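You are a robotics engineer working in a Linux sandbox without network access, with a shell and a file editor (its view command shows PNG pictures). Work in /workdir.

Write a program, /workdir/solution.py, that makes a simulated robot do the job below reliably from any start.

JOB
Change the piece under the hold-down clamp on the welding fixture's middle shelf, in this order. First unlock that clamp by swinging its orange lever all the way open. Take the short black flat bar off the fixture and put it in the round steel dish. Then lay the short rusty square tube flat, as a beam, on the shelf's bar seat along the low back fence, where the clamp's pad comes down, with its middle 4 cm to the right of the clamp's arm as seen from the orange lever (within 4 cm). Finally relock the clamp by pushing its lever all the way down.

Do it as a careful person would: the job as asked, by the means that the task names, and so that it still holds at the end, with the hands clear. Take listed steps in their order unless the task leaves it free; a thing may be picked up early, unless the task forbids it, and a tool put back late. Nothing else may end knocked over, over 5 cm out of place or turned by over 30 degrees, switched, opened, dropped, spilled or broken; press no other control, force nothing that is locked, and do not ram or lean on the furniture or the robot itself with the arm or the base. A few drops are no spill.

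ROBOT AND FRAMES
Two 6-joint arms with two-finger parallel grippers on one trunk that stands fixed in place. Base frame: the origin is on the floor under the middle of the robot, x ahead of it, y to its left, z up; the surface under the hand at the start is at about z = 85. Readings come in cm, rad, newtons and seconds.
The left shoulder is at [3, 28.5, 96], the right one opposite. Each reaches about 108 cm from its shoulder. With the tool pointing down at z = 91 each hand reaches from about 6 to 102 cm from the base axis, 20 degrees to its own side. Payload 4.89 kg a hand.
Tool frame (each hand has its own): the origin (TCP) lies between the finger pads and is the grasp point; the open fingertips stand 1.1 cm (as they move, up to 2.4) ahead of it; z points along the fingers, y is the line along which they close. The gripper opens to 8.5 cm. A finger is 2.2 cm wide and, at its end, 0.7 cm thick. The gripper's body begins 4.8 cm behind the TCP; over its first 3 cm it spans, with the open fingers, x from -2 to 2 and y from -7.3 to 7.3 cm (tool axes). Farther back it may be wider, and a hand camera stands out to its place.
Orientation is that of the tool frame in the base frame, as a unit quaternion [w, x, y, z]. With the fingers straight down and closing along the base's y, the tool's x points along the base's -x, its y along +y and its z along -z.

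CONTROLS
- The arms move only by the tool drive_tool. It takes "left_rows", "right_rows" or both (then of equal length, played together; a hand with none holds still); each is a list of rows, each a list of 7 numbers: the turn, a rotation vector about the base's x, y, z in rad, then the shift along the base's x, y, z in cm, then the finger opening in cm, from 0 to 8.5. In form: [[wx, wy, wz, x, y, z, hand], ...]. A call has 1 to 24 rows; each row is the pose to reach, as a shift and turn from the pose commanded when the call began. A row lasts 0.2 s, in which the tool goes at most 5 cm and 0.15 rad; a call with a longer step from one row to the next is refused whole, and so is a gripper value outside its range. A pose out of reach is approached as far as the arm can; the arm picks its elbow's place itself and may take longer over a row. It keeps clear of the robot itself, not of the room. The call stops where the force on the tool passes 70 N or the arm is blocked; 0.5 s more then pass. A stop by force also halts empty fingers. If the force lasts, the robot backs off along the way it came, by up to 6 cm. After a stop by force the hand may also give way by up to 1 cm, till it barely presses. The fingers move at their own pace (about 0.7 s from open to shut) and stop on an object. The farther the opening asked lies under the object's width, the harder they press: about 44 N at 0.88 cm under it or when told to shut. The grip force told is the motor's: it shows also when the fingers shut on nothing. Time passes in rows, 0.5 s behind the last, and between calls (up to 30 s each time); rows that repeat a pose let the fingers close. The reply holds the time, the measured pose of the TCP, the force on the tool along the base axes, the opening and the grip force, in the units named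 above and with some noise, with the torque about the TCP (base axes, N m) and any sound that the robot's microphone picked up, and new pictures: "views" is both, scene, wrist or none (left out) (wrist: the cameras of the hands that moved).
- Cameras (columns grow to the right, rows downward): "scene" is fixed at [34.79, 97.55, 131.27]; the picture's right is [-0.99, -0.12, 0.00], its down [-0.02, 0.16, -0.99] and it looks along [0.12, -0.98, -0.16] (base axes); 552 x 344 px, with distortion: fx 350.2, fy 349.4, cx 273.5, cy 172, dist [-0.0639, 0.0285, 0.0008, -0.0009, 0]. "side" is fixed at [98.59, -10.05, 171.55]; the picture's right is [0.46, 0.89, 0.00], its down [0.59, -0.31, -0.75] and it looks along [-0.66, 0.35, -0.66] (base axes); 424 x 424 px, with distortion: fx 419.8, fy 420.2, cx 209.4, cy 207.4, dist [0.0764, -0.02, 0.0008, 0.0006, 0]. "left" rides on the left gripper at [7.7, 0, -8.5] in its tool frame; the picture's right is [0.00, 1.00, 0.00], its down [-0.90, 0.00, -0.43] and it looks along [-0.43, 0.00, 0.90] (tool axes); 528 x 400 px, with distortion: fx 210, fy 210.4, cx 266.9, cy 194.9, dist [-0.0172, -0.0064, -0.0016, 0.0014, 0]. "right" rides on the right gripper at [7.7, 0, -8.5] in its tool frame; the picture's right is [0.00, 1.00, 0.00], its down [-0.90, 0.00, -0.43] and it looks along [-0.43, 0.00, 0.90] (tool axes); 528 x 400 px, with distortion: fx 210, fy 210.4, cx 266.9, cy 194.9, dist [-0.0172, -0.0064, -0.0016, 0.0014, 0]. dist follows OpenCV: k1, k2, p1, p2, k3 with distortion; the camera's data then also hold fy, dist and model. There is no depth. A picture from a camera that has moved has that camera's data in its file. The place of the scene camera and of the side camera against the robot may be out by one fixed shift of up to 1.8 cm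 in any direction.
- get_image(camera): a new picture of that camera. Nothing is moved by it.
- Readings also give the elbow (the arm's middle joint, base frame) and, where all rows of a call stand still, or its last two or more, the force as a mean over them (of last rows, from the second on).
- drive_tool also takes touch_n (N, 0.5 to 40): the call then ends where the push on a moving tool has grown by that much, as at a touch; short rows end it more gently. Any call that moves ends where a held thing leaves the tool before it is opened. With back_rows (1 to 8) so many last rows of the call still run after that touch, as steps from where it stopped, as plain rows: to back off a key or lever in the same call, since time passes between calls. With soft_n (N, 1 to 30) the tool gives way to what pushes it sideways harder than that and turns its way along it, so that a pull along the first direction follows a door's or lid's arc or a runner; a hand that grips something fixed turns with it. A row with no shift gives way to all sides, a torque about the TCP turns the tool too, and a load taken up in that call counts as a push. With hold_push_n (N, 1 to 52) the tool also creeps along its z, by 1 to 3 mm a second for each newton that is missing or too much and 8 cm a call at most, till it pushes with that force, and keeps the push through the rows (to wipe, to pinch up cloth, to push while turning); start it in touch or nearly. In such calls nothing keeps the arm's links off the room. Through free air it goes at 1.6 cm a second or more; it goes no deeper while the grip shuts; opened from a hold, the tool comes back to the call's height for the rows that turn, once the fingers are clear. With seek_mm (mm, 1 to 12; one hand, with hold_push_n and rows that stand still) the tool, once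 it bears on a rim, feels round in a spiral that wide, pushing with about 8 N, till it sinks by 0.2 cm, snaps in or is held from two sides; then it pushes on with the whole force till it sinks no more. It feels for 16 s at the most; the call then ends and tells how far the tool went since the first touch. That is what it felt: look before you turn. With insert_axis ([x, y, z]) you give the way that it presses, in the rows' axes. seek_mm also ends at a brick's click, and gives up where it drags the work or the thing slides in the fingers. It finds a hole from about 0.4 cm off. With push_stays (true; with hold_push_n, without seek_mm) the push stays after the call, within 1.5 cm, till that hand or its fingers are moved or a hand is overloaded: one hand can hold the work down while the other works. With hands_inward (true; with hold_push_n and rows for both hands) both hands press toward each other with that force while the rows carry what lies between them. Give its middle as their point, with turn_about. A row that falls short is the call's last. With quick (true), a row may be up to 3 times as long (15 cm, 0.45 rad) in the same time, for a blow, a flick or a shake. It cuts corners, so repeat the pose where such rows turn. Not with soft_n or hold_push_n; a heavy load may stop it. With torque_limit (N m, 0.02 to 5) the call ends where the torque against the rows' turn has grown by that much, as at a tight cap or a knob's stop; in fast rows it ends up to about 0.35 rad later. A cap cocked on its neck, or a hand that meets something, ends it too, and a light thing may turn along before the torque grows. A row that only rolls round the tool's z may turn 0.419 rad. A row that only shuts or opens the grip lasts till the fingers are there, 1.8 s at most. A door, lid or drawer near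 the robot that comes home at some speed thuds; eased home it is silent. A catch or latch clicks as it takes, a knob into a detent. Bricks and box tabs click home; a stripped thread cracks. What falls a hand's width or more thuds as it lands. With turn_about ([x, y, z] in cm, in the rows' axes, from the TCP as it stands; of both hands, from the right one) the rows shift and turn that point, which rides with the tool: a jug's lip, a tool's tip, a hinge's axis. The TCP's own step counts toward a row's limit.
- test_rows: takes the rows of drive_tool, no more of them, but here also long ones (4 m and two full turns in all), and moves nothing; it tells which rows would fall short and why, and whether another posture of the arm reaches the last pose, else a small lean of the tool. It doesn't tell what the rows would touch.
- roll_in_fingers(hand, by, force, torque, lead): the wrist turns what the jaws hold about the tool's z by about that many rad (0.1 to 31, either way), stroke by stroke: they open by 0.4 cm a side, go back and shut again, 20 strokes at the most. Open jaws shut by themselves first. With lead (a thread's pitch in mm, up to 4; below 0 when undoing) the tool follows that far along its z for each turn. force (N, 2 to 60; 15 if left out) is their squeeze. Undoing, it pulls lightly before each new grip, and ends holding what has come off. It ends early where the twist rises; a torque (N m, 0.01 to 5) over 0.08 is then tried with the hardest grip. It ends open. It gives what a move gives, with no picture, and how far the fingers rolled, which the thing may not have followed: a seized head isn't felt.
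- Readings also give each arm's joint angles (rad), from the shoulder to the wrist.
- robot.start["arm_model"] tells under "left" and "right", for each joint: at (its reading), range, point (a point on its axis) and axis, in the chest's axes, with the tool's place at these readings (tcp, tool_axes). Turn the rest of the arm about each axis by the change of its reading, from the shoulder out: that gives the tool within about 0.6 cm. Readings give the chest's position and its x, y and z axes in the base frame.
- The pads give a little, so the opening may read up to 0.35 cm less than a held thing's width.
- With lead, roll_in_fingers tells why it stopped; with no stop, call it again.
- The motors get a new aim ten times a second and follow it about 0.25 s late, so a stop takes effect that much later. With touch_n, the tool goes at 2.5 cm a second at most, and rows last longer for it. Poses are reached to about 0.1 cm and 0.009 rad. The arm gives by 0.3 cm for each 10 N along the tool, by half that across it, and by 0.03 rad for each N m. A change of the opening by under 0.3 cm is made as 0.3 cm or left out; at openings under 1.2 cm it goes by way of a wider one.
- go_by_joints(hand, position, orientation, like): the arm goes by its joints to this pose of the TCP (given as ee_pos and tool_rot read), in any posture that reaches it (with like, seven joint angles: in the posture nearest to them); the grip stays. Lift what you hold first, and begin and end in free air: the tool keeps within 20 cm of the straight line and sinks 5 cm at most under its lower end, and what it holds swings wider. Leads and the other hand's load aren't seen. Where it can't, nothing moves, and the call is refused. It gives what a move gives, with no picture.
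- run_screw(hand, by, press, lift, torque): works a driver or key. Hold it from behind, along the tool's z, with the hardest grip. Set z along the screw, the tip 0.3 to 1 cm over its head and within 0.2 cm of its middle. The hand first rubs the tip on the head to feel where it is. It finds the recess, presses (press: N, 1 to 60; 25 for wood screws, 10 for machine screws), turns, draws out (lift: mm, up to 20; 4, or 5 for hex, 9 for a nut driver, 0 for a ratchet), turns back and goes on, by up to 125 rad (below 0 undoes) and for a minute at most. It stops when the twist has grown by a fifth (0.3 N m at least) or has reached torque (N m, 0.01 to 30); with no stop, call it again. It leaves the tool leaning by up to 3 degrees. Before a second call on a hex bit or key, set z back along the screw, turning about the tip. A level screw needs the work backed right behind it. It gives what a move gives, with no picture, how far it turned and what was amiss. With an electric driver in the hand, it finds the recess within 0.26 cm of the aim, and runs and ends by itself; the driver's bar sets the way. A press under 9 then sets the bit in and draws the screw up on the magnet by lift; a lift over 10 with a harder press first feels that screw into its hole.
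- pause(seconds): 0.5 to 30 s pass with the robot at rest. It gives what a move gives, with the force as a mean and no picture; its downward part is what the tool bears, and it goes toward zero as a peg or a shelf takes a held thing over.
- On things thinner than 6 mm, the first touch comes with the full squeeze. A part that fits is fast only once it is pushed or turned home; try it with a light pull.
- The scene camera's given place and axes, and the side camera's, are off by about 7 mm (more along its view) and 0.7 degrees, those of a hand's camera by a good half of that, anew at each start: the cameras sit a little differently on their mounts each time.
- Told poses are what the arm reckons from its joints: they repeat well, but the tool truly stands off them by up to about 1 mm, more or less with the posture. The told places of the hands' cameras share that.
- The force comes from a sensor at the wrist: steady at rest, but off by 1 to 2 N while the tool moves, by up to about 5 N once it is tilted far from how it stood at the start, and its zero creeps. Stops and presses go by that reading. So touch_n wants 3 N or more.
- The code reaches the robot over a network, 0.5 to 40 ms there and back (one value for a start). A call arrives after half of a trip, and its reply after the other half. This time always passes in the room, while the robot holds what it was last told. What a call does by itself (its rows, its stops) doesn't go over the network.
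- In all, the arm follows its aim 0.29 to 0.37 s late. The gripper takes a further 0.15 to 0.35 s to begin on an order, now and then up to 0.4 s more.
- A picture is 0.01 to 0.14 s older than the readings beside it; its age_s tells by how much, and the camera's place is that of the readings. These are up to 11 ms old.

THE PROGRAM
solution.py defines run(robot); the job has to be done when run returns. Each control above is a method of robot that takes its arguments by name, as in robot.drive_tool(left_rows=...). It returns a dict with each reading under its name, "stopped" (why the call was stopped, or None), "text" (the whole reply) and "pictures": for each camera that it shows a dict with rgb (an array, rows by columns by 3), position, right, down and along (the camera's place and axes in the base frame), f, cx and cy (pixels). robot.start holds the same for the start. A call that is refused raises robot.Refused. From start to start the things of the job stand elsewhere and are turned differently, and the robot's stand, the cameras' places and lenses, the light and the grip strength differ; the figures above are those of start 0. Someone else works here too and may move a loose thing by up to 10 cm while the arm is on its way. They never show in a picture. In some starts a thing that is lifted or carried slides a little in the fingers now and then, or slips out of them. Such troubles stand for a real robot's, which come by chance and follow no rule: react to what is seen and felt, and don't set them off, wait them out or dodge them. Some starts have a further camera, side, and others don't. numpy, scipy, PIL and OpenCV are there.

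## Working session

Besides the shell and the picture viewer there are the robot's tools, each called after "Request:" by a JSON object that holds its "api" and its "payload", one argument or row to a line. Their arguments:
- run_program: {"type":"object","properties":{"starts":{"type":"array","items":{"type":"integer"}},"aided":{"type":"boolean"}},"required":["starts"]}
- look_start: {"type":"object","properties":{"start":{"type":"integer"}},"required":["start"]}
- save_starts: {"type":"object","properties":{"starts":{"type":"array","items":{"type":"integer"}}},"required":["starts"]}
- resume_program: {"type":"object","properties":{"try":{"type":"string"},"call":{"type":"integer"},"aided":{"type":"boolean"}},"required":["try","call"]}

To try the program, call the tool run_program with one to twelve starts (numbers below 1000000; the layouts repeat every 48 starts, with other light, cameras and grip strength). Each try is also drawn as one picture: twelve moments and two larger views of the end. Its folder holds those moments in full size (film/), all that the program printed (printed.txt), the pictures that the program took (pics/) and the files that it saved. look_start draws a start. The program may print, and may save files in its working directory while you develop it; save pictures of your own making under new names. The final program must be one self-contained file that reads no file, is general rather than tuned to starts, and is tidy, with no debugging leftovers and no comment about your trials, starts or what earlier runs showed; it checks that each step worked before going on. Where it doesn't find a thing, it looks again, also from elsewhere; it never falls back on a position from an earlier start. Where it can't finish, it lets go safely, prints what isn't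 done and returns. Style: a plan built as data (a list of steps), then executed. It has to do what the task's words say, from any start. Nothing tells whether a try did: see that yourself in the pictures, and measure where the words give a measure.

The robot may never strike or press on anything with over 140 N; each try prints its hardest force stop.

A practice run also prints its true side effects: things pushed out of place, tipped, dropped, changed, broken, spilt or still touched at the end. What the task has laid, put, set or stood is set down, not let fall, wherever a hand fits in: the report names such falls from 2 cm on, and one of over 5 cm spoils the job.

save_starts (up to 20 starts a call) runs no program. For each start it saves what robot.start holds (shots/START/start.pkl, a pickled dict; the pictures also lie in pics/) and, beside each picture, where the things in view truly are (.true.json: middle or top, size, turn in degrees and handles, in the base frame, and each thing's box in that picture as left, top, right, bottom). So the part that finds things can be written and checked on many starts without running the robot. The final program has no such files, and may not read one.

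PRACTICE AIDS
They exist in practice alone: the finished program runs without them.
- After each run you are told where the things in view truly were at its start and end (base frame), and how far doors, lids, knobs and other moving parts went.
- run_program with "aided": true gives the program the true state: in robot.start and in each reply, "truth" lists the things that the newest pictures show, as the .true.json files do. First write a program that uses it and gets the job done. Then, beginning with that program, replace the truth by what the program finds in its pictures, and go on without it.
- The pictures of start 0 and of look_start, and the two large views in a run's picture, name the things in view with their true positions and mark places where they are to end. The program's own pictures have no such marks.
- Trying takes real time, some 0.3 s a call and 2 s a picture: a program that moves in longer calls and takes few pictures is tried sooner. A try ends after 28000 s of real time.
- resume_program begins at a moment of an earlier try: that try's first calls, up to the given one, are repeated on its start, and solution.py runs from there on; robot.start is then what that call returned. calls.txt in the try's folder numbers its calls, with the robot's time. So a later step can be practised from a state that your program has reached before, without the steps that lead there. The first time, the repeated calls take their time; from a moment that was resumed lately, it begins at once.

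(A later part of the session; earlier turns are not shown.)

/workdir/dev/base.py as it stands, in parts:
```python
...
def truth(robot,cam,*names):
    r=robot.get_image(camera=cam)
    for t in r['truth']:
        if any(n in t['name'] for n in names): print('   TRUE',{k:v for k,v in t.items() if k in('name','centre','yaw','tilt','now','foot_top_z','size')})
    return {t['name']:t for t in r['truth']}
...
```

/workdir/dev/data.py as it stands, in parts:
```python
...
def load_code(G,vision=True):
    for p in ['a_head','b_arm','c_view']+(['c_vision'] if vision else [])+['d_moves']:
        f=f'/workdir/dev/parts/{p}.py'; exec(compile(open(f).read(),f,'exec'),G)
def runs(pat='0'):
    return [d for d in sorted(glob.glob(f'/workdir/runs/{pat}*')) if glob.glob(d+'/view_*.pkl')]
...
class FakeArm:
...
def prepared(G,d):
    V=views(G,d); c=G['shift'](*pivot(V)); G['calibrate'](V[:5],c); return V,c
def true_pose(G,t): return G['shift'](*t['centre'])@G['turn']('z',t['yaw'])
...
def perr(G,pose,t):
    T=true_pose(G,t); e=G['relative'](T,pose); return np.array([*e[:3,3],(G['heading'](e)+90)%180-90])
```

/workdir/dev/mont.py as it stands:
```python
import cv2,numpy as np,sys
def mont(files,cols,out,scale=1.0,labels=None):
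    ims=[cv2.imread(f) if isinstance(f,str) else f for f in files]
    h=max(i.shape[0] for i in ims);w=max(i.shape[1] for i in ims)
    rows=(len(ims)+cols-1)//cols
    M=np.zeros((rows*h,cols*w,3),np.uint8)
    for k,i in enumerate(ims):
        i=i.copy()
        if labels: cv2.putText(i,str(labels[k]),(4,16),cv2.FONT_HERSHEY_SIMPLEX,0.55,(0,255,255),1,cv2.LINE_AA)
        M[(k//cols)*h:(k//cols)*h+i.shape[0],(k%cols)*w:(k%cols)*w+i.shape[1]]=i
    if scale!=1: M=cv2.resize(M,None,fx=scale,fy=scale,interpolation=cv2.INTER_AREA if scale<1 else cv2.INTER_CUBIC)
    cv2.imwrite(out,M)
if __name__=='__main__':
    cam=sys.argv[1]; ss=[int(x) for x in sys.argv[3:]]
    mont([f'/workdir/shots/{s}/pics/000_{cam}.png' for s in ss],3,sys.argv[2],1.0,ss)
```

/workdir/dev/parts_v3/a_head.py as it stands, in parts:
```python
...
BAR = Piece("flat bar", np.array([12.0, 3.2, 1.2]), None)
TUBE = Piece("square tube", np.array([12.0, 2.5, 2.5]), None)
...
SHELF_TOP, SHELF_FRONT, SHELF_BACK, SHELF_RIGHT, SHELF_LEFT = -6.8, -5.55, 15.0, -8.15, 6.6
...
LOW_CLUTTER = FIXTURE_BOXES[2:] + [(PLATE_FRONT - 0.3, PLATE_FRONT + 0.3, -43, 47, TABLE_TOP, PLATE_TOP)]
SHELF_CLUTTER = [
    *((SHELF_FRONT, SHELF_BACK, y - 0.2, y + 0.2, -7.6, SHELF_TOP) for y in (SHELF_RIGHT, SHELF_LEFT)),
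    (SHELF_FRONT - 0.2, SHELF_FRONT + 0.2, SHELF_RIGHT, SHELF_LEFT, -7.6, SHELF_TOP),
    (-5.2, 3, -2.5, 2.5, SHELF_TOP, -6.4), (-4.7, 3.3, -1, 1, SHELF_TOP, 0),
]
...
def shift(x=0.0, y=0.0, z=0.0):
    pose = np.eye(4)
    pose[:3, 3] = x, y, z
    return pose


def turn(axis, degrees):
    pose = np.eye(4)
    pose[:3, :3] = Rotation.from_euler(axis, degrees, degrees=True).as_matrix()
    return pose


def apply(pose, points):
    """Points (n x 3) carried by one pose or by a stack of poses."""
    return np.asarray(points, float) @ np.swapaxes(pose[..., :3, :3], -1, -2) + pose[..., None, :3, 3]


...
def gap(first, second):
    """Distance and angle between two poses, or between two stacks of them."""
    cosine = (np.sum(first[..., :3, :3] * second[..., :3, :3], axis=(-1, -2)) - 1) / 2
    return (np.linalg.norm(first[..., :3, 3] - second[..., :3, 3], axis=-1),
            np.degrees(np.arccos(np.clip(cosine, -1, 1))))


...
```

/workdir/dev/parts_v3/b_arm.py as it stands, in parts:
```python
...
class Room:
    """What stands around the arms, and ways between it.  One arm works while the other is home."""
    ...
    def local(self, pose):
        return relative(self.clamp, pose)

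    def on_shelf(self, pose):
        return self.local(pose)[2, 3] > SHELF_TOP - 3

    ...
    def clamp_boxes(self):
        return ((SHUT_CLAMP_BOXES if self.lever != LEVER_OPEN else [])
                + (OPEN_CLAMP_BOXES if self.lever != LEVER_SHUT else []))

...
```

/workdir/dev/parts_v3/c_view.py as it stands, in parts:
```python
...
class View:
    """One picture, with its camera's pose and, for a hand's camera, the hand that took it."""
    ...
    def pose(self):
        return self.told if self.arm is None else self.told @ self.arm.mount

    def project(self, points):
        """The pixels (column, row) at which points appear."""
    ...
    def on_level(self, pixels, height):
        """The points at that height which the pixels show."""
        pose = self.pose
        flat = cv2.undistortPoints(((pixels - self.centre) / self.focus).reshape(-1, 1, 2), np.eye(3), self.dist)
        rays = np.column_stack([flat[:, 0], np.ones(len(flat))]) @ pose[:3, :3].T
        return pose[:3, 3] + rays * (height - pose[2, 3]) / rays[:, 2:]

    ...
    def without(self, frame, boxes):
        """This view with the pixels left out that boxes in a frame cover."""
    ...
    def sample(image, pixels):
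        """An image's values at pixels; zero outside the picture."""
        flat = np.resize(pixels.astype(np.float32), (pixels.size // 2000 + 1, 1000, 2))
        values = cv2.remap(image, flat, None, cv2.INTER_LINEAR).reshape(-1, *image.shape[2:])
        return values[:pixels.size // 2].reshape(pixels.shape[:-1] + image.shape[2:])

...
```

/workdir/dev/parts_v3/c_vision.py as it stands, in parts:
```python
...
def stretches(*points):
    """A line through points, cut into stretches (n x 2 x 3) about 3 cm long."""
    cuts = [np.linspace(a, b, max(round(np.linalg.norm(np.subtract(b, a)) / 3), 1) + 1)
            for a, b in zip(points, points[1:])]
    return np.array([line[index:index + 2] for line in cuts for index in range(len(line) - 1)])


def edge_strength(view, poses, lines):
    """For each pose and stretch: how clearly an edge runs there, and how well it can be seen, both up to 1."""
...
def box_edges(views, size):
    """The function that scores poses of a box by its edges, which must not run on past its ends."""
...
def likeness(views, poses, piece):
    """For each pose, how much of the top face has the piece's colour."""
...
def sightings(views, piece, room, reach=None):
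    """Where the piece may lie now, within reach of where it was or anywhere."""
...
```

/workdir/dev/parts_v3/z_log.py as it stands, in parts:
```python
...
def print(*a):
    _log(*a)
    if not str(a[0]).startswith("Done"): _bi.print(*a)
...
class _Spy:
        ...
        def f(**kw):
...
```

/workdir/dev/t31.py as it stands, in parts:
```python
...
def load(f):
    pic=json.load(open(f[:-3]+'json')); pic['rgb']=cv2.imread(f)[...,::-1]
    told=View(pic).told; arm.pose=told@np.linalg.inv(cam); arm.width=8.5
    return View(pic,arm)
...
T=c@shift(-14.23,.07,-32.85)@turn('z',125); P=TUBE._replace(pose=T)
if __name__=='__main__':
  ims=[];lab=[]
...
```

View /workdir/dev/m1.png

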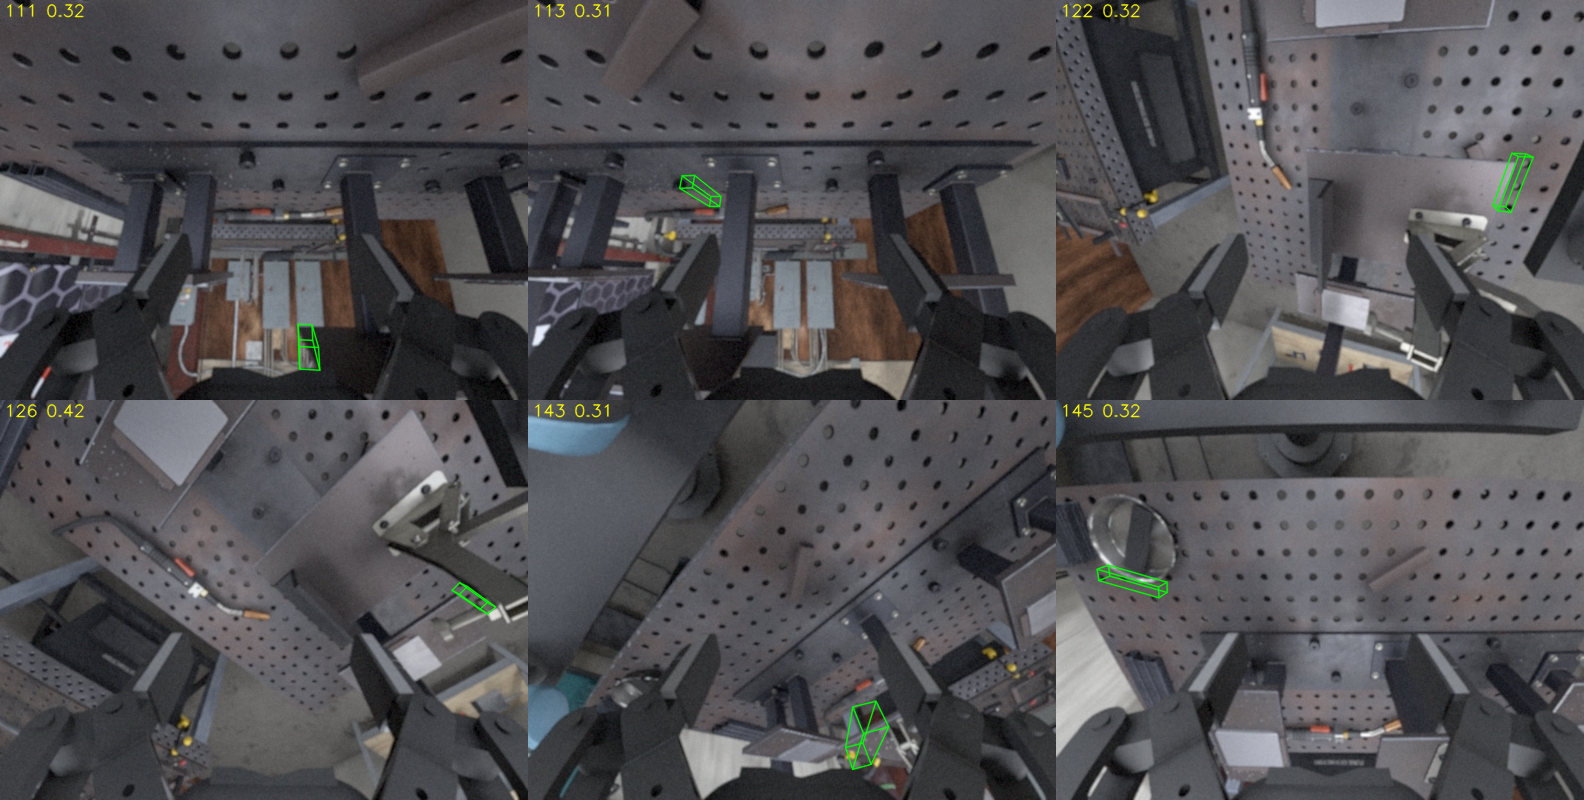

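```bash
cd /workdir && export OMP_NUM_THREADS=1 OPENBLAS_NUM_THREADS=1 && cat dev/parts/z_check.py; cat dev/parts/z_log.py | head -70; python - <<'E'
import sys; sys.path.insert(0,'dev')
from data import *
R=runs('01[789]')+runs('02'); print(len(R),sum(len(glob.glob(d+'/view_*.pkl')) for d in R), len(runs('0')), sorted({int(d.split('start')[1]) for d in R}))
print(sorted({d[-11:].split('_')[0][-3:] for d in runs('0')}))
E
```

```text
# ================= DEV CHECK
def _tr(views, name):
    for v in views[::-1]:
        if name in getattr(v, "truth", {}): return v.truth[name]
def _chk(name, after):
    old = globals()[name]
    def new(*a, **k):
        r = old(*a, **k)
        try: after(r, *a, **k)
        except Exception as e: _log("    checkfail", name, repr(e))
        return r
    globals()[name] = new
def _piv(): return np.array(_T["middle clamp lever"]["pivot"]) if "middle clamp lever" in _T else np.full(3, np.nan)
_chk("spot_clamp", lambda r, v: _log("  V spot", None if r is None else r[:3, 3] - _piv()))
_chk("fit_clamp", lambda r, v, c: _log("  V clamp", None if r is None else (r[:3, 3] - _piv(), round(heading(r), 2)), np.array(DEBUG["clamp"])))
_chk("fit_lever", lambda r, v, c: _log("  V lever", r, np.array(DEBUG["lever"]), "true", (_tr(v, "middle clamp lever") or {}).get("now")))
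def _cd(r, v, room):
    t = _tr(v, "steel parts dish"); e = None if r is None or t is None else r[:2, 3] - t["centre"][:2]
    _log("  V dish", "BAD" if t and (e is None or np.hypot(*e) > .4) else "", None if r is None else _loc(r), "err", e, np.array([s for p, s in DEBUG["dish"]]))
_chk("find_dish", _cd)
def _cp(r, v, piece, room, reach=None):
    t = _tr(v, _NAMES[piece.name]); e = None; F = DEBUG["piece"]; r = r.piece if r.score > FAINT else None
    if r is not None and t is not None:
        d = relative(shift(*t["centre"]) @ turn("z", t["yaw"]), r.pose); e = np.array([*d[:3, 3], (heading(d) + 90) % 180 - 90])
    _log("  V piece", "BAD" if t and (e is None or np.abs(e[:3]).max() > .4 or abs(e[3]) > 4) else "", piece.name, None if r is None else (_loc(r.pose), round(heading(r.pose))), "err", e,
         np.array([F[0][0]] + [s for s, p in F if gap(p, F[0][1])[0] > 1][:1]) if F else None, "true", t and (_loc(shift(*t["centre"])), t["yaw"], t["tilt"]))
_chk("find_piece", _cp)
def _ch(r, v, load):
    t = _tr([v], _NAMES[load.name]); e = t and r.pose[:3, 3] - relative(v.tool, shift(*t["centre"]))[:3, 3]
    _log("  V held", "BAD" if t and np.abs(e).max() > .35 else "", load.name, "moved", (r.pose - load.pose)[:3, 3], round(gap(r.pose, load.pose)[1], 1), "err", e, np.array(DEBUG["held"]))
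_chk("fit_held", _ch)


# ================= DEV LOGGING
import pickle as _pk, time as _tm
np.set_printoptions(precision=2, suppress=True, linewidth=200)
import builtins as _bi
def _log(*a):
    with open("log.txt", "a") as f: _bi.print(*a, file=f)
def print(*a):
    _log(*a)
    if not str(a[0]).startswith("Done"): _bi.print(*a)
_T = {}; _VIEWS = []; _ROOM = []; _N = [0]
_NAMES = {"flat bar": "flat bar", "square tube": "rusty tube end"}
class _Spy:
    def __init__(s, robot): s._r = robot; s.last = {}
    def __getattr__(s, k):
        v = getattr(s._r, k)
        if k not in ("drive_tool", "get_image", "pause"): return v
        def f(**kw):
            r = v(**kw); _N[0] += 1; s.reply = r
            if k == "get_image":
                s.last = {t["name"]: t for t in r.get("truth", [])}; _T.update(s.last)
            else:
                side = "left" if "left_rows" in kw else "right"; s.clock = r["clock"]
                snd = [l for l in r["text"].splitlines() if "sound" in l.lower() or "heard" in l.lower()]
                if r["stopped"] or snd: _log(f"      [{_N[0]}] stop:", (r["stopped"] or "").split(";")[0].replace("the force on the tool changed by as much as was asked", "touch"), snd, "F", r[side + "_ft_force"], "at", _loc(shift(*r[side + "_ee_pos"])))
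            return r
        return f
def _loc(p): return _ROOM[0].local(p)[:3, 3] if _ROOM[0].clamp is not None else p[:3, 3]
def _wrap(cls, name, after):
    old = getattr(cls, name)
    def new(self, *a, **k):
        r = old(self, *a, **k); after(self, r, *a, **k); return r
    setattr(cls, name, new)
_wrap(Arm, "read", lambda s, r, reply: setattr(s, "force", np.array(reply.get(s.side + "_mean force", reply[s.side + "_ft_force"]), float)))
def _st(a): return f"[{_N[0]}] {a.side} at {_loc(a.pose)} err {a.pose[:3,3]-a.aim[:3,3]} F {a.force} w {a.width}"
_wrap(Arm, "feel_along", lambda a, r, *x, **k: _log("    feel", r, _st(a)))
_wrap(Arm, "set_fingers", lambda a, r, o: _log("    fingers", round(o, 2), _st(a), "ff", a.robot.reply[a.side + "_finger_force"]))
_wrap(Room, "travel", lambda s, r, a, t: _log("    travel", _st(a), "z", a.pose[:3, 2], "clk", a.robot.clock))
def _look(a, v):
    v.truth = dict(a.robot.last); v.call = _N[0]
    _VIEWS.append(dict(call=_N[0], side=a.side, pic={k: x for k, x in a.robot.reply["pictures"][a.side].items()}, tool=v.tool, opening=a.width,
                       load=None if a.load is None else tuple(a.load), truth=v.truth, known=dict(_T), lever=_ROOM[0].lever))
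    _pk.dump(_VIEWS[-1], open(f"view_{_N[0]:03d}.pkl", "wb"))
    _log(f"    look [{_N[0]}]")
_wrap(Arm, "look", _look)
def _mv(s, r, piece, *a, **k):
    if r: _log("   PLAN", piece.name, r.arm.side, "grip", r.hold.grip[:3, 3], "z", r.hold.grip[:3, 2], "spot", _loc(r.spot))
_wrap(Planner, "best_relay", _mv)
def _pu(s, r, piece, d):
    _log("    PUSH", piece.name, _loc(piece.pose), round(d, 2), r and (r.arm.side, "z", r.way[0][:3, 2], "x", r.way[0][:3, 0]))
_wrap(Planner, "best_push", _pu)
_wrap(Planner, "best_drag", lambda s, r, piece: _log("    DRAG", piece.name, _loc(piece.pose), r and (r.arm.side, "on", _loc(r.way[1]), "by", (r.way[2] - r.way[1])[:3, 3], "z", r.way[0][:3, 2], "x", r.way[0][:3, 0])))
def _ro(s, r, a, t):
    if r is not None and len(r) > 2: _log("    route", np.round(np.array(r)[:, :3] - (s.clamp[:3, 3] if s.clamp is not None else 0)).astype(int).tolist())
_wrap(Room, "route", _ro)
for _n in ("lift",):
    def _mk(n, old):
        def new(self, piece, move):
            _log("   ", n.upper(), piece.name, _loc(piece.pose), move.arm.side, "grip", move.hold.grip[:3, 3], "z", move.hold.grip[:3, 2], "spot", _loc(move.spot))
            return old(self, piece, move)
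        return new
    setattr(Cell, _n, _mk(_n, getattr(Cell, _n)))
_wrap(Cell, "__init__", lambda s, r, robot: _ROOM.append(s.room))
_run = run
def run(robot):
    spy = _Spy(robot); t = _tm.process_time()
    _run(spy)
    print("clock", spy.clock, "calls", _N[0], "cpu", round(_tm.process_time() - t, 1))
20 650 39 [1, 2, 3, 6, 7, 8, 9, 12, 13, 16, 18, 21, 29, 31, 38, 40, 42, 1001]
['008', '010', '011', '012', '014', '016', '017', '018', '019', '020', '021', '022', '4']
```

```bash
cd /workdir && export OMP_NUM_THREADS=1 OPENBLAS_NUM_THREADS=1 && cat > dev/t33.py <<'E'
"""collect candidates near each view's gaze"""
import sys; sys.path.insert(0,'/workdir/dev')
from data import *
from multiprocessing import Pool
N={'flat bar':'flat bar','square tube':'rusty tube end'}
G={}; load_code(G); globals().update(G)
def one(d):
    out=[]
    try: V,c=prepared(G,d)
    except Exception as e: print(d,repr(e)); return out
    seen=set()
    for v in V[2:]:
        if v.load or v.opening<3: continue
        K=v.r['known']; lever=K['middle clamp lever']['now'] if 'middle clamp lever' in K else 0
        room=Room([]); room.clamp=c; room.lever=58. if lever>9 else 0.
        if 'steel parts dish' in K: room.dish=shift(*K['steel parts dish']['centre'][:2],85)
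        g=room.local(shift(*v.on_level(np.array([[267.,154]]),c[2,3]+SHELF_TOP)[0]))[:3,3]
        if not(v.pose[2,3]>c[2,3] and -3<g[0]<14 and -12<g[1]<8): g=room.local(shift(*v.on_level(np.array([[267.,154]]),86)[0]))[:3,3]
        if np.linalg.norm(g-room.local(v.pose)[:3,3])>50: continue
        for P in (BAR,TUBE):
            t=v.truth.get(N[P.name]); T=t and true_pose(G,t)
            near=t and gap(T,c@shift(*g))[0]<13
            key=(P.name,lever>9,*np.round(g/4),*np.round(v.tool[:3,0]*2),near and tuple(np.round(T[:3,3]/2)))
            if key in seen: continue
            seen.add(key)
            F=sightings([v],P._replace(pose=c@shift(*g)),room,10); C=[]
            for s,p in sorted(F,key=lambda f:-f.score):
                if any(gap(p.pose,q[1])[0]<.3 and abs(p.pose[:3,0]@q[1][:3,0])>.998 for q in C): continue
                lab='far'
                for Q in (BAR,TUBE):
                    tq=v.truth.get(N[Q.name])
                    if not tq: continue
                    e=perr(G,p.pose,tq)
                    if abs(e[0])<9 and abs(e[1])<3.5 and abs(e[2])<5:
                        if Q is not P: lab='other' if lab=='far' else lab
                        else: lab='true' if abs(e[0])<.9 and abs(e[1])<.6 and abs(e[2])<.6 and abs(e[3])<6 else 'near'
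                C.append((s,p.pose,lab))
            out.append(dict(d=d,call=v.r['call'],mount=v.arm.mount,tone=v.arm.table_tone,c=c,name=P.name,g=g,lever=room.lever,dish=room.dish,T=T if near else None,C=C[:8]))
    return out
if __name__=='__main__':
    with Pool(2) as p: R=sum(p.map(one,runs('0'),1),[])
    pickle.dump(R,open('/workdir/dev/cands.pkl','wb')); print(len(R))
E
time python dev/t33.py
```

```text
1244
real	7m5.536s
user	13m19.724s
sys	0m16.678s
```

```bash
cd /workdir && export OMP_NUM_THREADS=1 OPENBLAS_NUM_THREADS=1 && cat > dev/t34.py <<'E'
"""features of the candidates"""
import sys; sys.path.insert(0,'/workdir/dev')
from data import *
from multiprocessing import Pool
G={}; load_code(G); globals().update(G)
R=pickle.load(open('/workdir/dev/cands.pkl','rb'))
def getview(r):
    w=pickle.load(open(f"{r['d']}/view_{r['call']:03d}.pkl",'rb')); arm=FakeArm(w['side']); arm.pose=w['tool']; arm.width=w['opening']; arm.mount=r['mount']; arm.table_tone=r['tone']
    v=View(w['pic'],arm); room=Room([]); room.clamp=r['c']; room.lever=r['lever']; room.dish=r['dish']; return v,room
def feats(v,room,P,pose):
    size=P.size.copy(); roll=abs(pose[2,1])>.7
    if roll: pose=pose@turn('x',-90); size=size[[0,2,1]]
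    shelf=room.on_shelf(pose); w=v.without(room.clamp,SHELF_CLUTTER+room.clamp_boxes() if shelf else LOW_CLUTTER); B=P._replace(size=size); L,W,H=size
    f=dict(shelf=shelf,roll=roll,dist=gap(v.pose,pose)[0],edges=box_edges([w],size)(pose[None])[0],like=likeness([w],pose[None],B)[0])
    def S(img,pts):
        px=w.project(apply(pose,pts))[None]; return w.sample(img,px)[0],w.sample(w.clear,px)[0]
    top=[(x*(L/2-.5),y*max(W/2-.5,0),H/2) for x in np.linspace(-1,1,25) for y in np.linspace(-1,1,5)]
    sl,se=S(w.slopes,top); m=np.linalg.norm(sl,axis=-1); f['vis']=se.mean(); n=se.sum()+1e-3
    allm=np.linalg.norm(w.slopes,axis=-1)[w.clear>0]; f['noise']=np.percentile(allm,25)
    f['slope']=(m*se).sum()/n; f['rough']=(se*m*m/(m*m+.08**2)).sum()/n
    t,_=S(w.tone,top); mean=(t*se[:,None]).sum(0)/n; f['b'],f['r']=mean-v.arm.table_tone; f['sb'],f['sr']=np.sqrt((se[:,None]*(t-mean)**2).sum(0)/n)
    ring=[(x,y,-H/2) for x in np.linspace(-L/2,L/2,13) for y in (-W/2-3.5,-W/2-2.5,W/2+2.5,W/2+3.5)]+[(x,y,-H/2) for x in (-L/2-2.5,L/2+2.5) for y in np.linspace(-2,2,5)]
    t2,s2=S(w.tone,ring); o=np.median(t2[s2>.5],axis=0) if (s2>.5).sum()>3 else v.arm.table_tone; f['cb'],f['cr']=mean-o
    cam=apply(np.linalg.inv(pose),v.pose[None,:3,3])[0]; f['elev']=np.degrees(np.arcsin(cam[2]/np.linalg.norm(cam)))
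    def E(lines):
        s,se=edge_strength(w,pose[None],np.vstack(lines)); return (s*se).sum()/(se.sum()+.3)
    sy=np.sign(cam[1]); sx=np.sign(cam[0]); zy=-H/2 if abs(cam[1])>W/2 else H/2; zx=-H/2 if abs(cam[0])>L/2 else H/2
    f['e_far']=E([stretches((-L/2,-sy*W/2,H/2),(L/2,-sy*W/2,H/2))]); f['e_nearlow']=E([stretches((-L/2,sy*W/2,zy),(L/2,sy*W/2,zy))]); f['e_neartop']=E([stretches((-L/2,sy*W/2,H/2),(L/2,sy*W/2,H/2))])
    f['e_endfar']=E([stretches((-sx*L/2,-W/2,H/2),(-sx*L/2,W/2,H/2))]); f['e_endnear']=E([stretches((sx*L/2,-W/2,H/2),(sx*L/2,W/2,H/2))])
    f['e_beyond']=E([stretches((k*(L/2+.5),y,z),(k*(L/2+3),y,z)) for k in(-1,1) for y,z in ((-sy*W/2,H/2),(sy*W/2,zy))])
    f['ysil']=min(f['e_far'],max(f['e_nearlow'],f['e_neartop'])); f['xsil']=min(f['e_endfar'],f['e_endnear'])
    return f
def job(k):
    r=R[k]; v,room=getview(r); P=BAR if r['name']==BAR.name else TUBE
    return [dict(feats(v,room,P,pose),k=k,j=j,score=s,lab=lab,name=P.name,run=r['d'][-11:]) for j,(s,pose,lab) in enumerate(r['C'])]
if __name__=='__main__':
    with Pool(2) as p: F=sum(p.map(job,range(len(R)),20),[])
    pickle.dump(F,open('/workdir/dev/feats.pkl','wb')); print(len(F))
E
time python dev/t34.py; cat > dev/t35.py <<'E'
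import pickle,numpy as np
np.set_printoptions(precision=2,suppress=True,linewidth=200)
F=pickle.load(open('/workdir/dev/feats.pkl','rb'))
A={k:np.array([f[k] for f in F]) for k in F[0]}
if __name__=='__main__':
  for name in ('flat bar','square tube'):
    for shelf in (0,1):
        m=(A['name']==name)&(A['shelf']==shelf)&(A['dist']<36); t=m&(A['lab']=='true')&(A['j']<2)&(A['vis']>.5); f=m&np.isin(A['lab'],['far','other'])&(A['score']>.27)
        print(name,shelf,t.sum(),f.sum())
        for k in 'score edges like slope rough b r cb cr sb sr ysil xsil e_beyond vis elev'.split():
            print('  ',k.ljust(9),np.percentile(A[k][t],[2,10,50,90,98]),np.percentile(A[k][f],[2,10,50,90,98]))
E
python dev/t35.py
```

```text
8271
flat bar 0 89 53
   score     [0.36 0.43 0.52 0.62 0.66] [0.27 0.27 0.29 0.34 0.4 ]
   edges     [0.47 0.53 0.63 0.71 0.76] [0.2  0.36 0.39 0.45 0.5 ]
   like      [0.52 0.59 0.75 0.83 0.86] [0.04 0.46 0.65 0.8  0.83]
   slope     [0.01 0.01 0.03 0.04 0.05] [0.01 0.02 0.07 0.17 0.31]
   rough     [0.03 0.03 0.1  0.19 0.26] [0.02 0.07 0.4  0.66 0.8 ]
   b         [-0.61 -0.45 -0.26 -0.16 -0.1 ] [-0.5  -0.45 -0.31 -0.08  0.  ]
   r         [-0.07 -0.06 -0.05 -0.05 -0.04] [-0.08 -0.07 -0.05 -0.02  0.02]
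   cb        [-0.82 -0.6  -0.33 -0.1   0.01] [-0.45 -0.32 -0.16 -0.    0.01]
   cr        [-0.05 -0.04 -0.03 -0.01 -0.01] [-0.06 -0.04 -0.02  0.01  0.02]
   sb        [0.02 0.03 0.07 0.14 0.21] [0.01 0.06 0.13 0.23 0.27]
   sr        [0.   0.   0.01 0.01 0.01] [0.   0.01 0.01 0.02 0.03]
   ysil      [0.25 0.33 0.58 0.68 0.74] [0.05 0.08 0.35 0.56 0.6 ]
   xsil      [0.   0.07 0.28 0.53 0.6 ] [0.   0.   0.06 0.23 0.36]
   e_beyond  [0.04 0.06 0.11 0.18 0.22] [0.01 0.03 0.14 0.26 0.43]
   vis       [0.65 0.82 1.   1.   1.  ] [0.04 0.33 0.8  1.   1.  ]
   elev      [28.84 33.54 67.79 77.27 89.47] [30.07 34.87 57.85 69.22 79.02]
flat bar 1 164 110
   score     [0.33 0.38 0.45 0.52 0.55] [0.27 0.27 0.3  0.34 0.37]
   edges     [0.47 0.51 0.6  0.66 0.7 ] [0.36 0.39 0.44 0.51 0.59]
   like      [0.44 0.48 0.57 0.68 0.71] [0.35 0.4  0.52 0.7  0.75]
   slope     [0.01 0.03 0.05 0.09 0.11] [0.04 0.06 0.11 0.29 0.59]
   rough     [0.02 0.11 0.26 0.37 0.41] [0.14 0.23 0.42 0.88 0.98]
   b         [-0.57 -0.43 -0.27 -0.14 -0.02] [-0.68 -0.62 -0.47 -0.22 -0.12]
   r         [-0.06 -0.06 -0.05 -0.04 -0.03] [-0.07 -0.06 -0.04 -0.02 -0.01]
   cb        [-0.5  -0.38 -0.26 -0.03  0.04] [-0.53 -0.41 -0.27 -0.09  0.28]
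   cr        [-0.08 -0.08 -0.07 -0.03 -0.  ] [-0.09 -0.08 -0.05 -0.02  0.  ]
   sb        [0.04 0.1  0.16 0.27 0.31] [0.04 0.09 0.18 0.26 0.3 ]
   sr        [0.   0.   0.01 0.01 0.01] [0.01 0.01 0.02 0.04 0.05]
   ysil      [0.27 0.35 0.48 0.59 0.65] [0.07 0.14 0.38 0.54 0.65]
   xsil      [0.   0.   0.03 0.42 0.49] [0.   0.   0.06 0.35 0.44]
   e_beyond  [0.04 0.09 0.18 0.3  0.59] [0.06 0.08 0.17 0.34 0.42]
   vis       [0.69 0.7  0.92 0.96 0.97] [0.36 0.44 0.85 1.   1.  ]
   elev      [22.21 34.16 51.3  67.1  68.07] [20.32 24.42 48.3  59.3  59.58]
square tube 0 131 61
   score     [0.29 0.35 0.44 0.56 0.61] [0.27 0.27 0.29 0.34 0.37]
   edges     [0.34 0.4  0.49 0.62 0.68] [0.2  0.31 0.33 0.4  0.41]
   like      [0.64 0.69 0.81 0.87 0.9 ] [0.54 0.6  0.73 0.82 0.84]
   slope     [0.01 0.02 0.02 0.04 0.05] [0.02 0.03 0.06 0.1  0.11]
   rough     [0.04 0.05 0.09 0.17 0.2 ] [0.06 0.1  0.2  0.31 0.4 ]
   b         [-0.27 -0.21 -0.04  0.12  0.19] [-0.23 -0.16 -0.07  0.02  0.1 ]
   r         [0.05 0.06 0.07 0.08 0.08] [0.03 0.04 0.06 0.08 0.08]
   cb        [-0.14 -0.1  -0.01  0.08  0.19] [-0.18 -0.13 -0.    0.08  0.15]
   cr        [-0.01  0.02  0.06  0.09  0.1 ] [-0.    0.01  0.04  0.09  0.12]
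   sb        [0.03 0.04 0.08 0.11 0.14] [0.03 0.05 0.11 0.19 0.34]
   sr        [0.   0.   0.01 0.01 0.02] [0.01 0.01 0.02 0.03 0.03]
   ysil      [0.21 0.29 0.44 0.58 0.63] [0.08 0.12 0.2  0.32 0.37]
   xsil      [0.   0.03 0.15 0.39 0.49] [0.   0.   0.   0.25 0.39]
   e_beyond  [0.05 0.06 0.12 0.21 0.26] [0.06 0.06 0.12 0.22 0.3 ]
   vis       [0.74 0.99 1.   1.   1.  ] [0.26 0.53 0.9  1.   1.  ]
   elev      [42.77 43.84 60.51 75.55 76.82] [18.08 20.2  55.45 70.66 71.31]
square tube 1 60 170
   score     [0.42 0.43 0.5  0.56 0.61] [0.27 0.27 0.32 0.38 0.4 ]
   edges     [0.48 0.51 0.59 0.66 0.69] [0.11 0.3  0.39 0.43 0.47]
   like      [0.63 0.64 0.7  0.81 0.83] [0.45 0.53 0.68 0.82 0.86]
   slope     [0.02 0.04 0.06 0.07 0.07] [0.02 0.02 0.03 0.07 0.12]
   rough     [0.07 0.21 0.31 0.37 0.39] [0.05 0.06 0.13 0.33 0.41]
   b         [-0.22 -0.19 -0.08  0.06  0.13] [-0.18 -0.08  0.06  0.11  0.17]
   r         [0.06 0.07 0.07 0.07 0.08] [0.02 0.02 0.04 0.06 0.07]
   cb        [-0.17 -0.15 -0.08  0.06  0.21] [-0.15  0.03  0.29  0.49  0.6 ]
   cr        [0.01 0.03 0.04 0.05 0.06] [0.   0.03 0.06 0.08 0.1 ]
   sb        [0.04 0.11 0.21 0.28 0.32] [0.04 0.05 0.11 0.18 0.28]
   sr        [0.   0.   0.01 0.01 0.01] [0.   0.01 0.02 0.04 0.14]
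   ysil      [0.37 0.47 0.57 0.66 0.72] [0.   0.05 0.13 0.27 0.41]
   xsil      [0.   0.   0.41 0.54 0.6 ] [0.   0.   0.04 0.26 0.54]
   e_beyond  [0.07 0.12 0.22 0.31 0.39] [0.03 0.06 0.16 0.3  0.36]
   vis       [0.68 0.86 0.94 0.96 0.97] [0.52 0.67 0.83 0.96 0.99]
   elev      [27.27 29.39 56.09 67.69 68.12] [31.9  41.2  49.67 55.97 61.91]
real	1m20.042s
user	2m32.364s
sys	0m3.936s
```

```bash
cd /workdir/dev && export OMP_NUM_THREADS=1 OPENBLAS_NUM_THREADS=1 && cat > t36.py <<'E'
from t35 import *
from scipy.optimize import minimize
globals().update(A)
first=np.zeros(len(F),bool); seen=set()
for i,f in enumerate(F):
    if f['lab']=='true' and f['k'] not in seen: seen.add(f['k']); first[i]=True
T=first&(vis>.5)&(dist<48); Fa=np.isin(lab,['far','other'])
def ev(s,txt):
    out=[]
    th=np.percentile(s[T],[1,3,10,50]); best={}
    for i in np.flatnonzero(Fa): best[k[i]]=max(best.get(k[i],0),s[i])
    b=np.array(list(best.values())); near={}
    for i in np.flatnonzero(lab=='near'): near[k[i]]=max(near.get(k[i],0),s[i])
    lose=np.mean([near.get(k[i],0)>s[i] for i in np.flatnonzero(T)]); lose2=np.sum([best.get(k[i],0)>s[i] for i in np.flatnonzero(T)])
    print(txt.ljust(60),'true',th,'false',np.percentile(b,[50,90,99,100]),'FP',[int((b>t).sum()) for t in th[:3]],'of',len(b),'near wins',round(lose,3),'far wins',lose2)
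if __name__=='__main__':
  print(T.sum())
  e=np.maximum(edges,.01); pen=.03*roll
  for txt in ['score','e*like**.5','e*like','e*like**.25','(e*ysil)**.5*like**.5','e**.67*ysil**.33*like**.5','e*like**.5*(1-rough)**.5','e*like**.5*(1-rough)','e*like**.5*vis**.5','e**.67*ysil**.33*like**.5*(1-rough)**.5*vis**.5','e**.67*ysil**.33*like**.25*(1-rough)**.5*vis**.5','e**.67*ysil**.33*like**.25*np.exp(-10*sr)*vis**.5']:
    ev(np.nan_to_num(eval(txt)),txt)
  X=dict(e=np.log(e),like=np.log(like+.01),ysil=np.log(ysil+.05),xsil=xsil,rough=rough,rshelf=rough*shelf,shelf=shelf*1.,vis=np.log(vis+.05),sr=sr*10,sb=sb,bey=e_beyond,noise=np.log(noise),dist=np.log(dist),roll=roll*1.,
         db=np.abs(b-np.where(name=='flat bar',-.3,-.05)),dr=10*np.abs(r-np.where(name=='flat bar',-.052,.068)),tube=(name!='flat bar')*1.)
  M=np.column_stack([np.ones(len(F))]+list(X.values())); m=T|Fa; y=T[m]*2.-1
  w=minimize(lambda w:np.logaddexp(0,-y*(M[m]@w)).sum()+.02*(w[1:]**2).sum(),np.zeros(M.shape[1]),method='L-BFGS-B').x
  print({k_:(round(float(a),1),round(float(a*np.std(X[k_][T])),1)) for k_,a in zip(X,w[1:])}); ev(np.exp(M@w/w[1])*.3,'logistic')
E
python t36.py
```

```text
491
score                                                        true [0.32 0.34 0.38 0.49] false [0.25 0.31 0.4  0.42] FP [66, 47, 11] of 784 near wins 0.084 far wins 0
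e*like**.5                                                   true [0.32 0.34 0.38 0.49] false [0.25 0.33 0.4  0.43] FP [89, 62, 20] of 784 near wins 0.086 far wins 0
e*like                                                       true [0.23 0.24 0.3  0.41] false [0.18 0.26 0.35 0.37] FP [149, 118, 35] of 784 near wins 0.122 far wins 1
e*like**.25                                                  true [0.35 0.4  0.43 0.54] false [0.3  0.38 0.44 0.52] FP [128, 49, 12] of 784 near wins 0.094 far wins 0
(e*ysil)**.5*like**.5                                        true [0.24 0.3  0.34 0.44] false [0.21 0.3  0.41 0.46] FP [207, 76, 32] of 784 near wins 0.275 far wins 8
e**.67*ysil**.33*like**.5                                    true [0.28 0.31 0.36 0.46] false [0.22 0.3  0.4  0.44] FP [113, 58, 20] of 784 near wins 0.173 far wins 5
e*like**.5*(1-rough)**.5                                     true [0.26 0.28 0.34 0.43] false [0.21 0.27 0.37 0.4 ] FP [98, 41, 23] of 784 near wins 0.09 far wins 0
e*like**.5*(1-rough)                                         true [0.21 0.23 0.26 0.38] false [0.19 0.24 0.36 0.39] FP [235, 106, 38] of 784 near wins 0.102 far wins 0
e*like**.5*vis**.5                                           true [0.29 0.3  0.35 0.47] false [0.24 0.31 0.37 0.41] FP [99, 82, 25] of 784 near wins 0.122 far wins 2
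e**.67*ysil**.33*like**.5*(1-rough)**.5*vis**.5              true [0.2  0.23 0.28 0.39] false [0.18 0.23 0.27 0.32] FP [188, 72, 7] of 784 near wins 0.181 far wins 0
e**.67*ysil**.33*like**.25*(1-rough)**.5*vis**.5             true [0.24 0.28 0.31 0.42] false [0.22 0.26 0.31 0.34] FP [188, 47, 5] of 784 near wins 0.21 far wins 0
e**.67*ysil**.33*like**.25*np.exp(-10*sr)*vis**.5            true [0.27 0.31 0.34 0.45] false [0.21 0.28 0.37 0.44] FP [95, 38, 14] of 784 near wins 0.136 far wins 7
{'e': (15.2, 2.1), 'like': (3.5, 0.7), 'ysil': (3.0, 0.7), 'xsil': (2.4, 0.4), 'rough': (-7.6, -1.0), 'rshelf': (8.2, 1.4), 'shelf': (-2.2, -1.1), 'vis': (5.3, 0.6), 'sr': (-11.6, -0.3), 'sb': (4.0, 0.3), 'bey': (1.6, 0.1), 'noise': (1.9, 0.5), 'dist': (-1.1, -0.3), 'roll': (-7.3, -0.7), 'db': (0.9, 0.1), 'dr': (-9.4, -0.4), 'tube': (0.2, 0.1)}
logistic                                                     true [0.3  0.33 0.37 0.49] false [0.17 0.22 0.28 0.31] FP [4, 0, 0] of 784 near wins 0.1 far wins 0
```

```bash
cd /workdir/dev && export OMP_NUM_THREADS=1 OPENBLAS_NUM_THREADS=1 && cat > t37.py <<'E'
from t36 import *
e=np.maximum(edges,.01)
X=dict(e=np.log(e),like=np.log(like+.01),ysil=np.log(ysil+.05),ylin=ysil,xsil=xsil,rough=rough,rlow=rough*(1-shelf),shelf=shelf*1.,vis=np.log(vis+.05),sr=sr*10,sb=sb,bey=e_beyond,noise=np.log(noise),dist=np.log(dist),roll=roll*1.,
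  rrel=np.log(slope/noise+.1),rrellow=np.log(slope/noise+.1)*(1-shelf),db=np.abs(b-np.where(name=='flat bar',-.3,-.05)),dr=10*np.abs(r-np.where(name=='flat bar',-.052,.068)),dr2=np.minimum(1000*(r-np.where(name=='flat bar',-.052,.068))**2,3),tube=(name!='flat bar')*1.,elev=elev/90,
  cr=10*cr*np.where(name=='flat bar',-1,1),ends=e_endfar+e_endnear,longs=e_far+np.maximum(e_nearlow,e_neartop))
m=T|Fa; y=T[m]*2.-1
def fit(ks):
    M=np.column_stack([np.ones(len(F))]+[X[q] for q in ks]); Mm=M[m]
    def f(w):
        z=-y*(Mm@w); p=1/(1+np.exp(-z)); return np.logaddexp(0,z).sum()+.02*(w[1:]**2).sum(), Mm.T@(-y*p)+.04*np.r_[0,w[1:]]
    o=minimize(f,np.zeros(M.shape[1]),jac=True,method='L-BFGS-B'); return o.fun,o.x,M
ks=['e','roll']
for _ in range(8):
    S=sorted((fit(ks+[q])[0],q) for q in X if q not in ks); ks.append(S[0][1]); L,w,M=fit(ks)
    print([(q,round(l)) for l,q in S[:4]]); ev(np.exp(M@w/w[1])*.3,str(dict(zip(ks,(w[1:]/w[1]).round(2).tolist()))).replace("'",''))
E
python t37.py
```

```text
[('dr2', 111), ('dr', 120), ('like', 127), ('sr', 136)]
{e: 1.0, roll: -0.36, dr2: -0.36}                            true [0.26 0.29 0.33 0.41] false [0.18 0.25 0.31 0.37] FP [59, 28, 2] of 784 near wins 0.096 far wins 0
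[('sr', 84), ('vis', 88), ('rrel', 88), ('elev', 90)]
{e: 1.0, roll: -0.39, dr2: -0.45, sr: -0.84}                 true [0.27 0.3  0.35 0.44] false [0.16 0.23 0.3  0.39] FP [28, 7, 1] of 784 near wins 0.053 far wins 0
[('vis', 63), ('ends', 73), ('ysil', 74), ('shelf', 75)]
{e: 1.0, roll: -0.39, dr2: -0.46, sr: -0.74, vis: 0.41}      true [0.29 0.31 0.35 0.45] false [0.16 0.24 0.29 0.34] FP [14, 2, 0] of 784 near wins 0.077 far wins 0
[('longs', 53), ('ylin', 55), ('ysil', 55), ('elev', 57)]
{e: 1.0, roll: -0.54, dr2: -0.48, sr: -0.96, vis: 0.6, longs: 0.46} true [0.29 0.31 0.38 0.52] false [0.14 0.22 0.29 0.32] FP [6, 1, 0] of 784 near wins 0.1 far wins 0
[('rrel', 47), ('cr', 48), ('elev', 48), ('ends', 48)]
{e: 1.0, roll: -0.49, dr2: -0.52, sr: -0.75, vis: 0.59, longs: 0.7, rrel: -0.12} true [0.29 0.33 0.39 0.55] false [0.12 0.21 0.28 0.33] FP [7, 1, 0] of 784 near wins 0.098 far wins 0
[('ends', 41), ('cr', 44), ('elev', 44), ('xsil', 45)]
{e: 1.0, roll: -0.55, dr2: -0.59, sr: -0.96, vis: 0.51, longs: 0.88, rrel: -0.16, ends: 0.31} true [0.29 0.33 0.41 0.66] false [0.11 0.2  0.28 0.3 ] FP [2, 0, 0] of 784 near wins 0.09 far wins 0
[('cr', 37), ('elev', 39), ('like', 41), ('rrellow', 41)]
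{e: 1.0, roll: -0.64, dr2: -0.68, sr: -1.19, vis: 0.58, longs: 1.07, rrel: -0.18, ends: 0.41, cr: 0.31} true [0.31 0.34 0.44 0.72] false [0.09 0.19 0.26 0.3 ] FP [0, 0, 0] of 784 near wins 0.084 far wins 0
[('elev', 33), ('shelf', 36), ('ylin', 36), ('ysil', 36)]
{e: 1.0, roll: -0.61, dr2: -0.63, sr: -1.01, vis: 0.55, longs: 0.91, rrel: -0.14, ends: 0.4, cr: 0.34, elev: 0.53} true [0.31 0.36 0.41 0.7 ] false [0.1  0.19 0.27 0.31] FP [0, 0, 0] of 784 near wins 0.084 far wins 0
```

```bash
cd /workdir/dev && export OMP_NUM_THREADS=1 OPENBLAS_NUM_THREADS=1 && cat > t38.py <<'E'
from t36 import *
R=pickle.load(open('/workdir/dev/cands.pkl','rb'))
st=np.array([int(R[i]['d'].split('start')[1]) for i in k])
for s in sorted(set(st)):
    m=T&(st==s); tone=R[k[m][0]]['tone']
    print(str(s).ljust(5),'tone',np.round(tone,3).tolist(),'noise',np.round(np.median(noise[m]),3),*[f"{n[:4]}{sh} r {np.round(np.percentile(r[q]*1000,[0,50,100])).astype(int)} b {np.round(np.percentile(b[q]*100,[0,100])).astype(int)}" for n in ('flat bar','square tube') for sh in ('',) for q in [m&(name==n)] if q.any()],'sr',np.round(np.percentile(sr[m],90),3))
E
python t38.py; ls ../shots | wc -l
```

```text
0     tone [4.51800012588501, 0.05400000140070915] noise 0.02 flat r [-53 -51 -40] b [-42 -17] squa r [61 69 70] b [-19   6] sr 0.011
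1     tone [4.494999885559082, 0.06199999898672104] noise 0.015 flat r [-53 -50 -40] b [-40  -7] squa r [57 63 66] b [-19 -12] sr 0.012
2     tone [4.4770002365112305, 0.014000000432133675] noise 0.014 flat r [-60 -48 -37] b [-44 -17] squa r [65 67 68] b [-19   1] sr 0.007
3     tone [4.320000171661377, 0.03500000014901161] noise 0.014 flat r [-54 -51 -43] b [-38 -15] squa r [67 73 81] b [-24   7] sr 0.008
5     tone [4.434999942779541, 0.02500000037252903] noise 0.014 flat r [-50 -47 -40] b [-32 -10] squa r [71 74 76] b [-17  -6] sr 0.007
6     tone [4.480999946594238, 0.04500000178813934] noise 0.018 flat r [-53 -50 -49] b [-61 -10] squa r [70 71 82] b [-18   8] sr 0.007
7     tone [4.423999786376953, 0.014000000432133675] noise 0.021 flat r [-55 -50 -32] b [-43 -17] squa r [54 61 72] b [-29  27] sr 0.012
8     tone [4.491000175476074, -0.03799999877810478] noise 0.013 flat r [-60 -56 -43] b [-44  -6] squa r [68 71 72] b [-25   7] sr 0.009
9     tone [4.369999885559082, 0.027000000700354576] noise 0.013 flat r [-45 -44 -32] b [-47  -9] squa r [64 72 74] b [-16  14] sr 0.01
11    tone [4.539000034332275, -0.004999999888241291] noise 0.013 flat r [-55 -52 -34] b [-53 -16] squa r [71 74 75] b [-12   2] sr 0.009
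12    tone [4.422999858856201, 0.06700000166893005] noise 0.02 flat r [-57 -50 -35] b [-36 -13] squa r [73 74 79] b [-7 13] sr 0.009
13    tone [4.4770002365112305, 0.027000000700354576] noise 0.024 flat r [-62 -58 -50] b [-36 -10] squa r [61 67 74] b [-15  10] sr 0.01
16    tone [4.49399995803833, 0.04100000113248825] noise 0.016 flat r [-63 -52 -28] b [-48  -7] squa r [55 63 74] b [-28  22] sr 0.011
18    tone [4.436999797821045, 0.039000000804662704] noise 0.017 flat r [-53 -49 -46] b [-59 -15] squa r [66 72 77] b [-12  13] sr 0.007
21    tone [4.432000160217285, 0.0010000000474974513] noise 0.014 flat r [-61 -57 -35] b [-41 -16] squa r [64 66 68] b [-23  23] sr 0.009
29    tone [4.498000144958496, -0.013000000268220901] noise 0.017 flat r [-60 -55 -33] b [-39   0] squa r [67 71 75] b [-20  12] sr 0.009
31    tone [4.480999946594238, -0.032999999821186066] noise 0.01 flat r [-58 -52 -42] b [-44 -10] squa r [63 67 71] b [-19   6] sr 0.007
32    tone [4.486000061035156, 0.035999998450279236] noise 0.011 flat r [-81 -53 -37] b [-71 -22] squa r [65 67 70] b [-21   7] sr 0.009
38    tone [4.491000175476074, 0.10000000149011612] noise 0.012 flat r [-54 -50 -34] b [-42  -6] squa r [60 70 80] b [-4 21] sr 0.009
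40    tone [4.622000217437744, 0.039000000804662704] noise 0.012 flat r [-47 -43 -37] b [-57 -14] squa r [52 71 78] b [-14  18] sr 0.011
42    tone [4.392000198364258, 0.07900000363588333] noise 0.027 flat r [-57 -54 -46] b [-46 -18] squa r [64 65 66] b [0 0] sr 0.012
47    tone [4.448999881744385, 0.023000000044703484] noise 0.013 flat r [-62 -58 -40] b [-46 -15] squa r [68 70 80] b [-20  18] sr 0.008
1001  tone [4.485000133514404, -0.010999999940395355] noise 0.02 flat r [-55 -47 -34] b [-73 -15] squa r [82 83 83] b [-22 -16] sr 0.012
54
```

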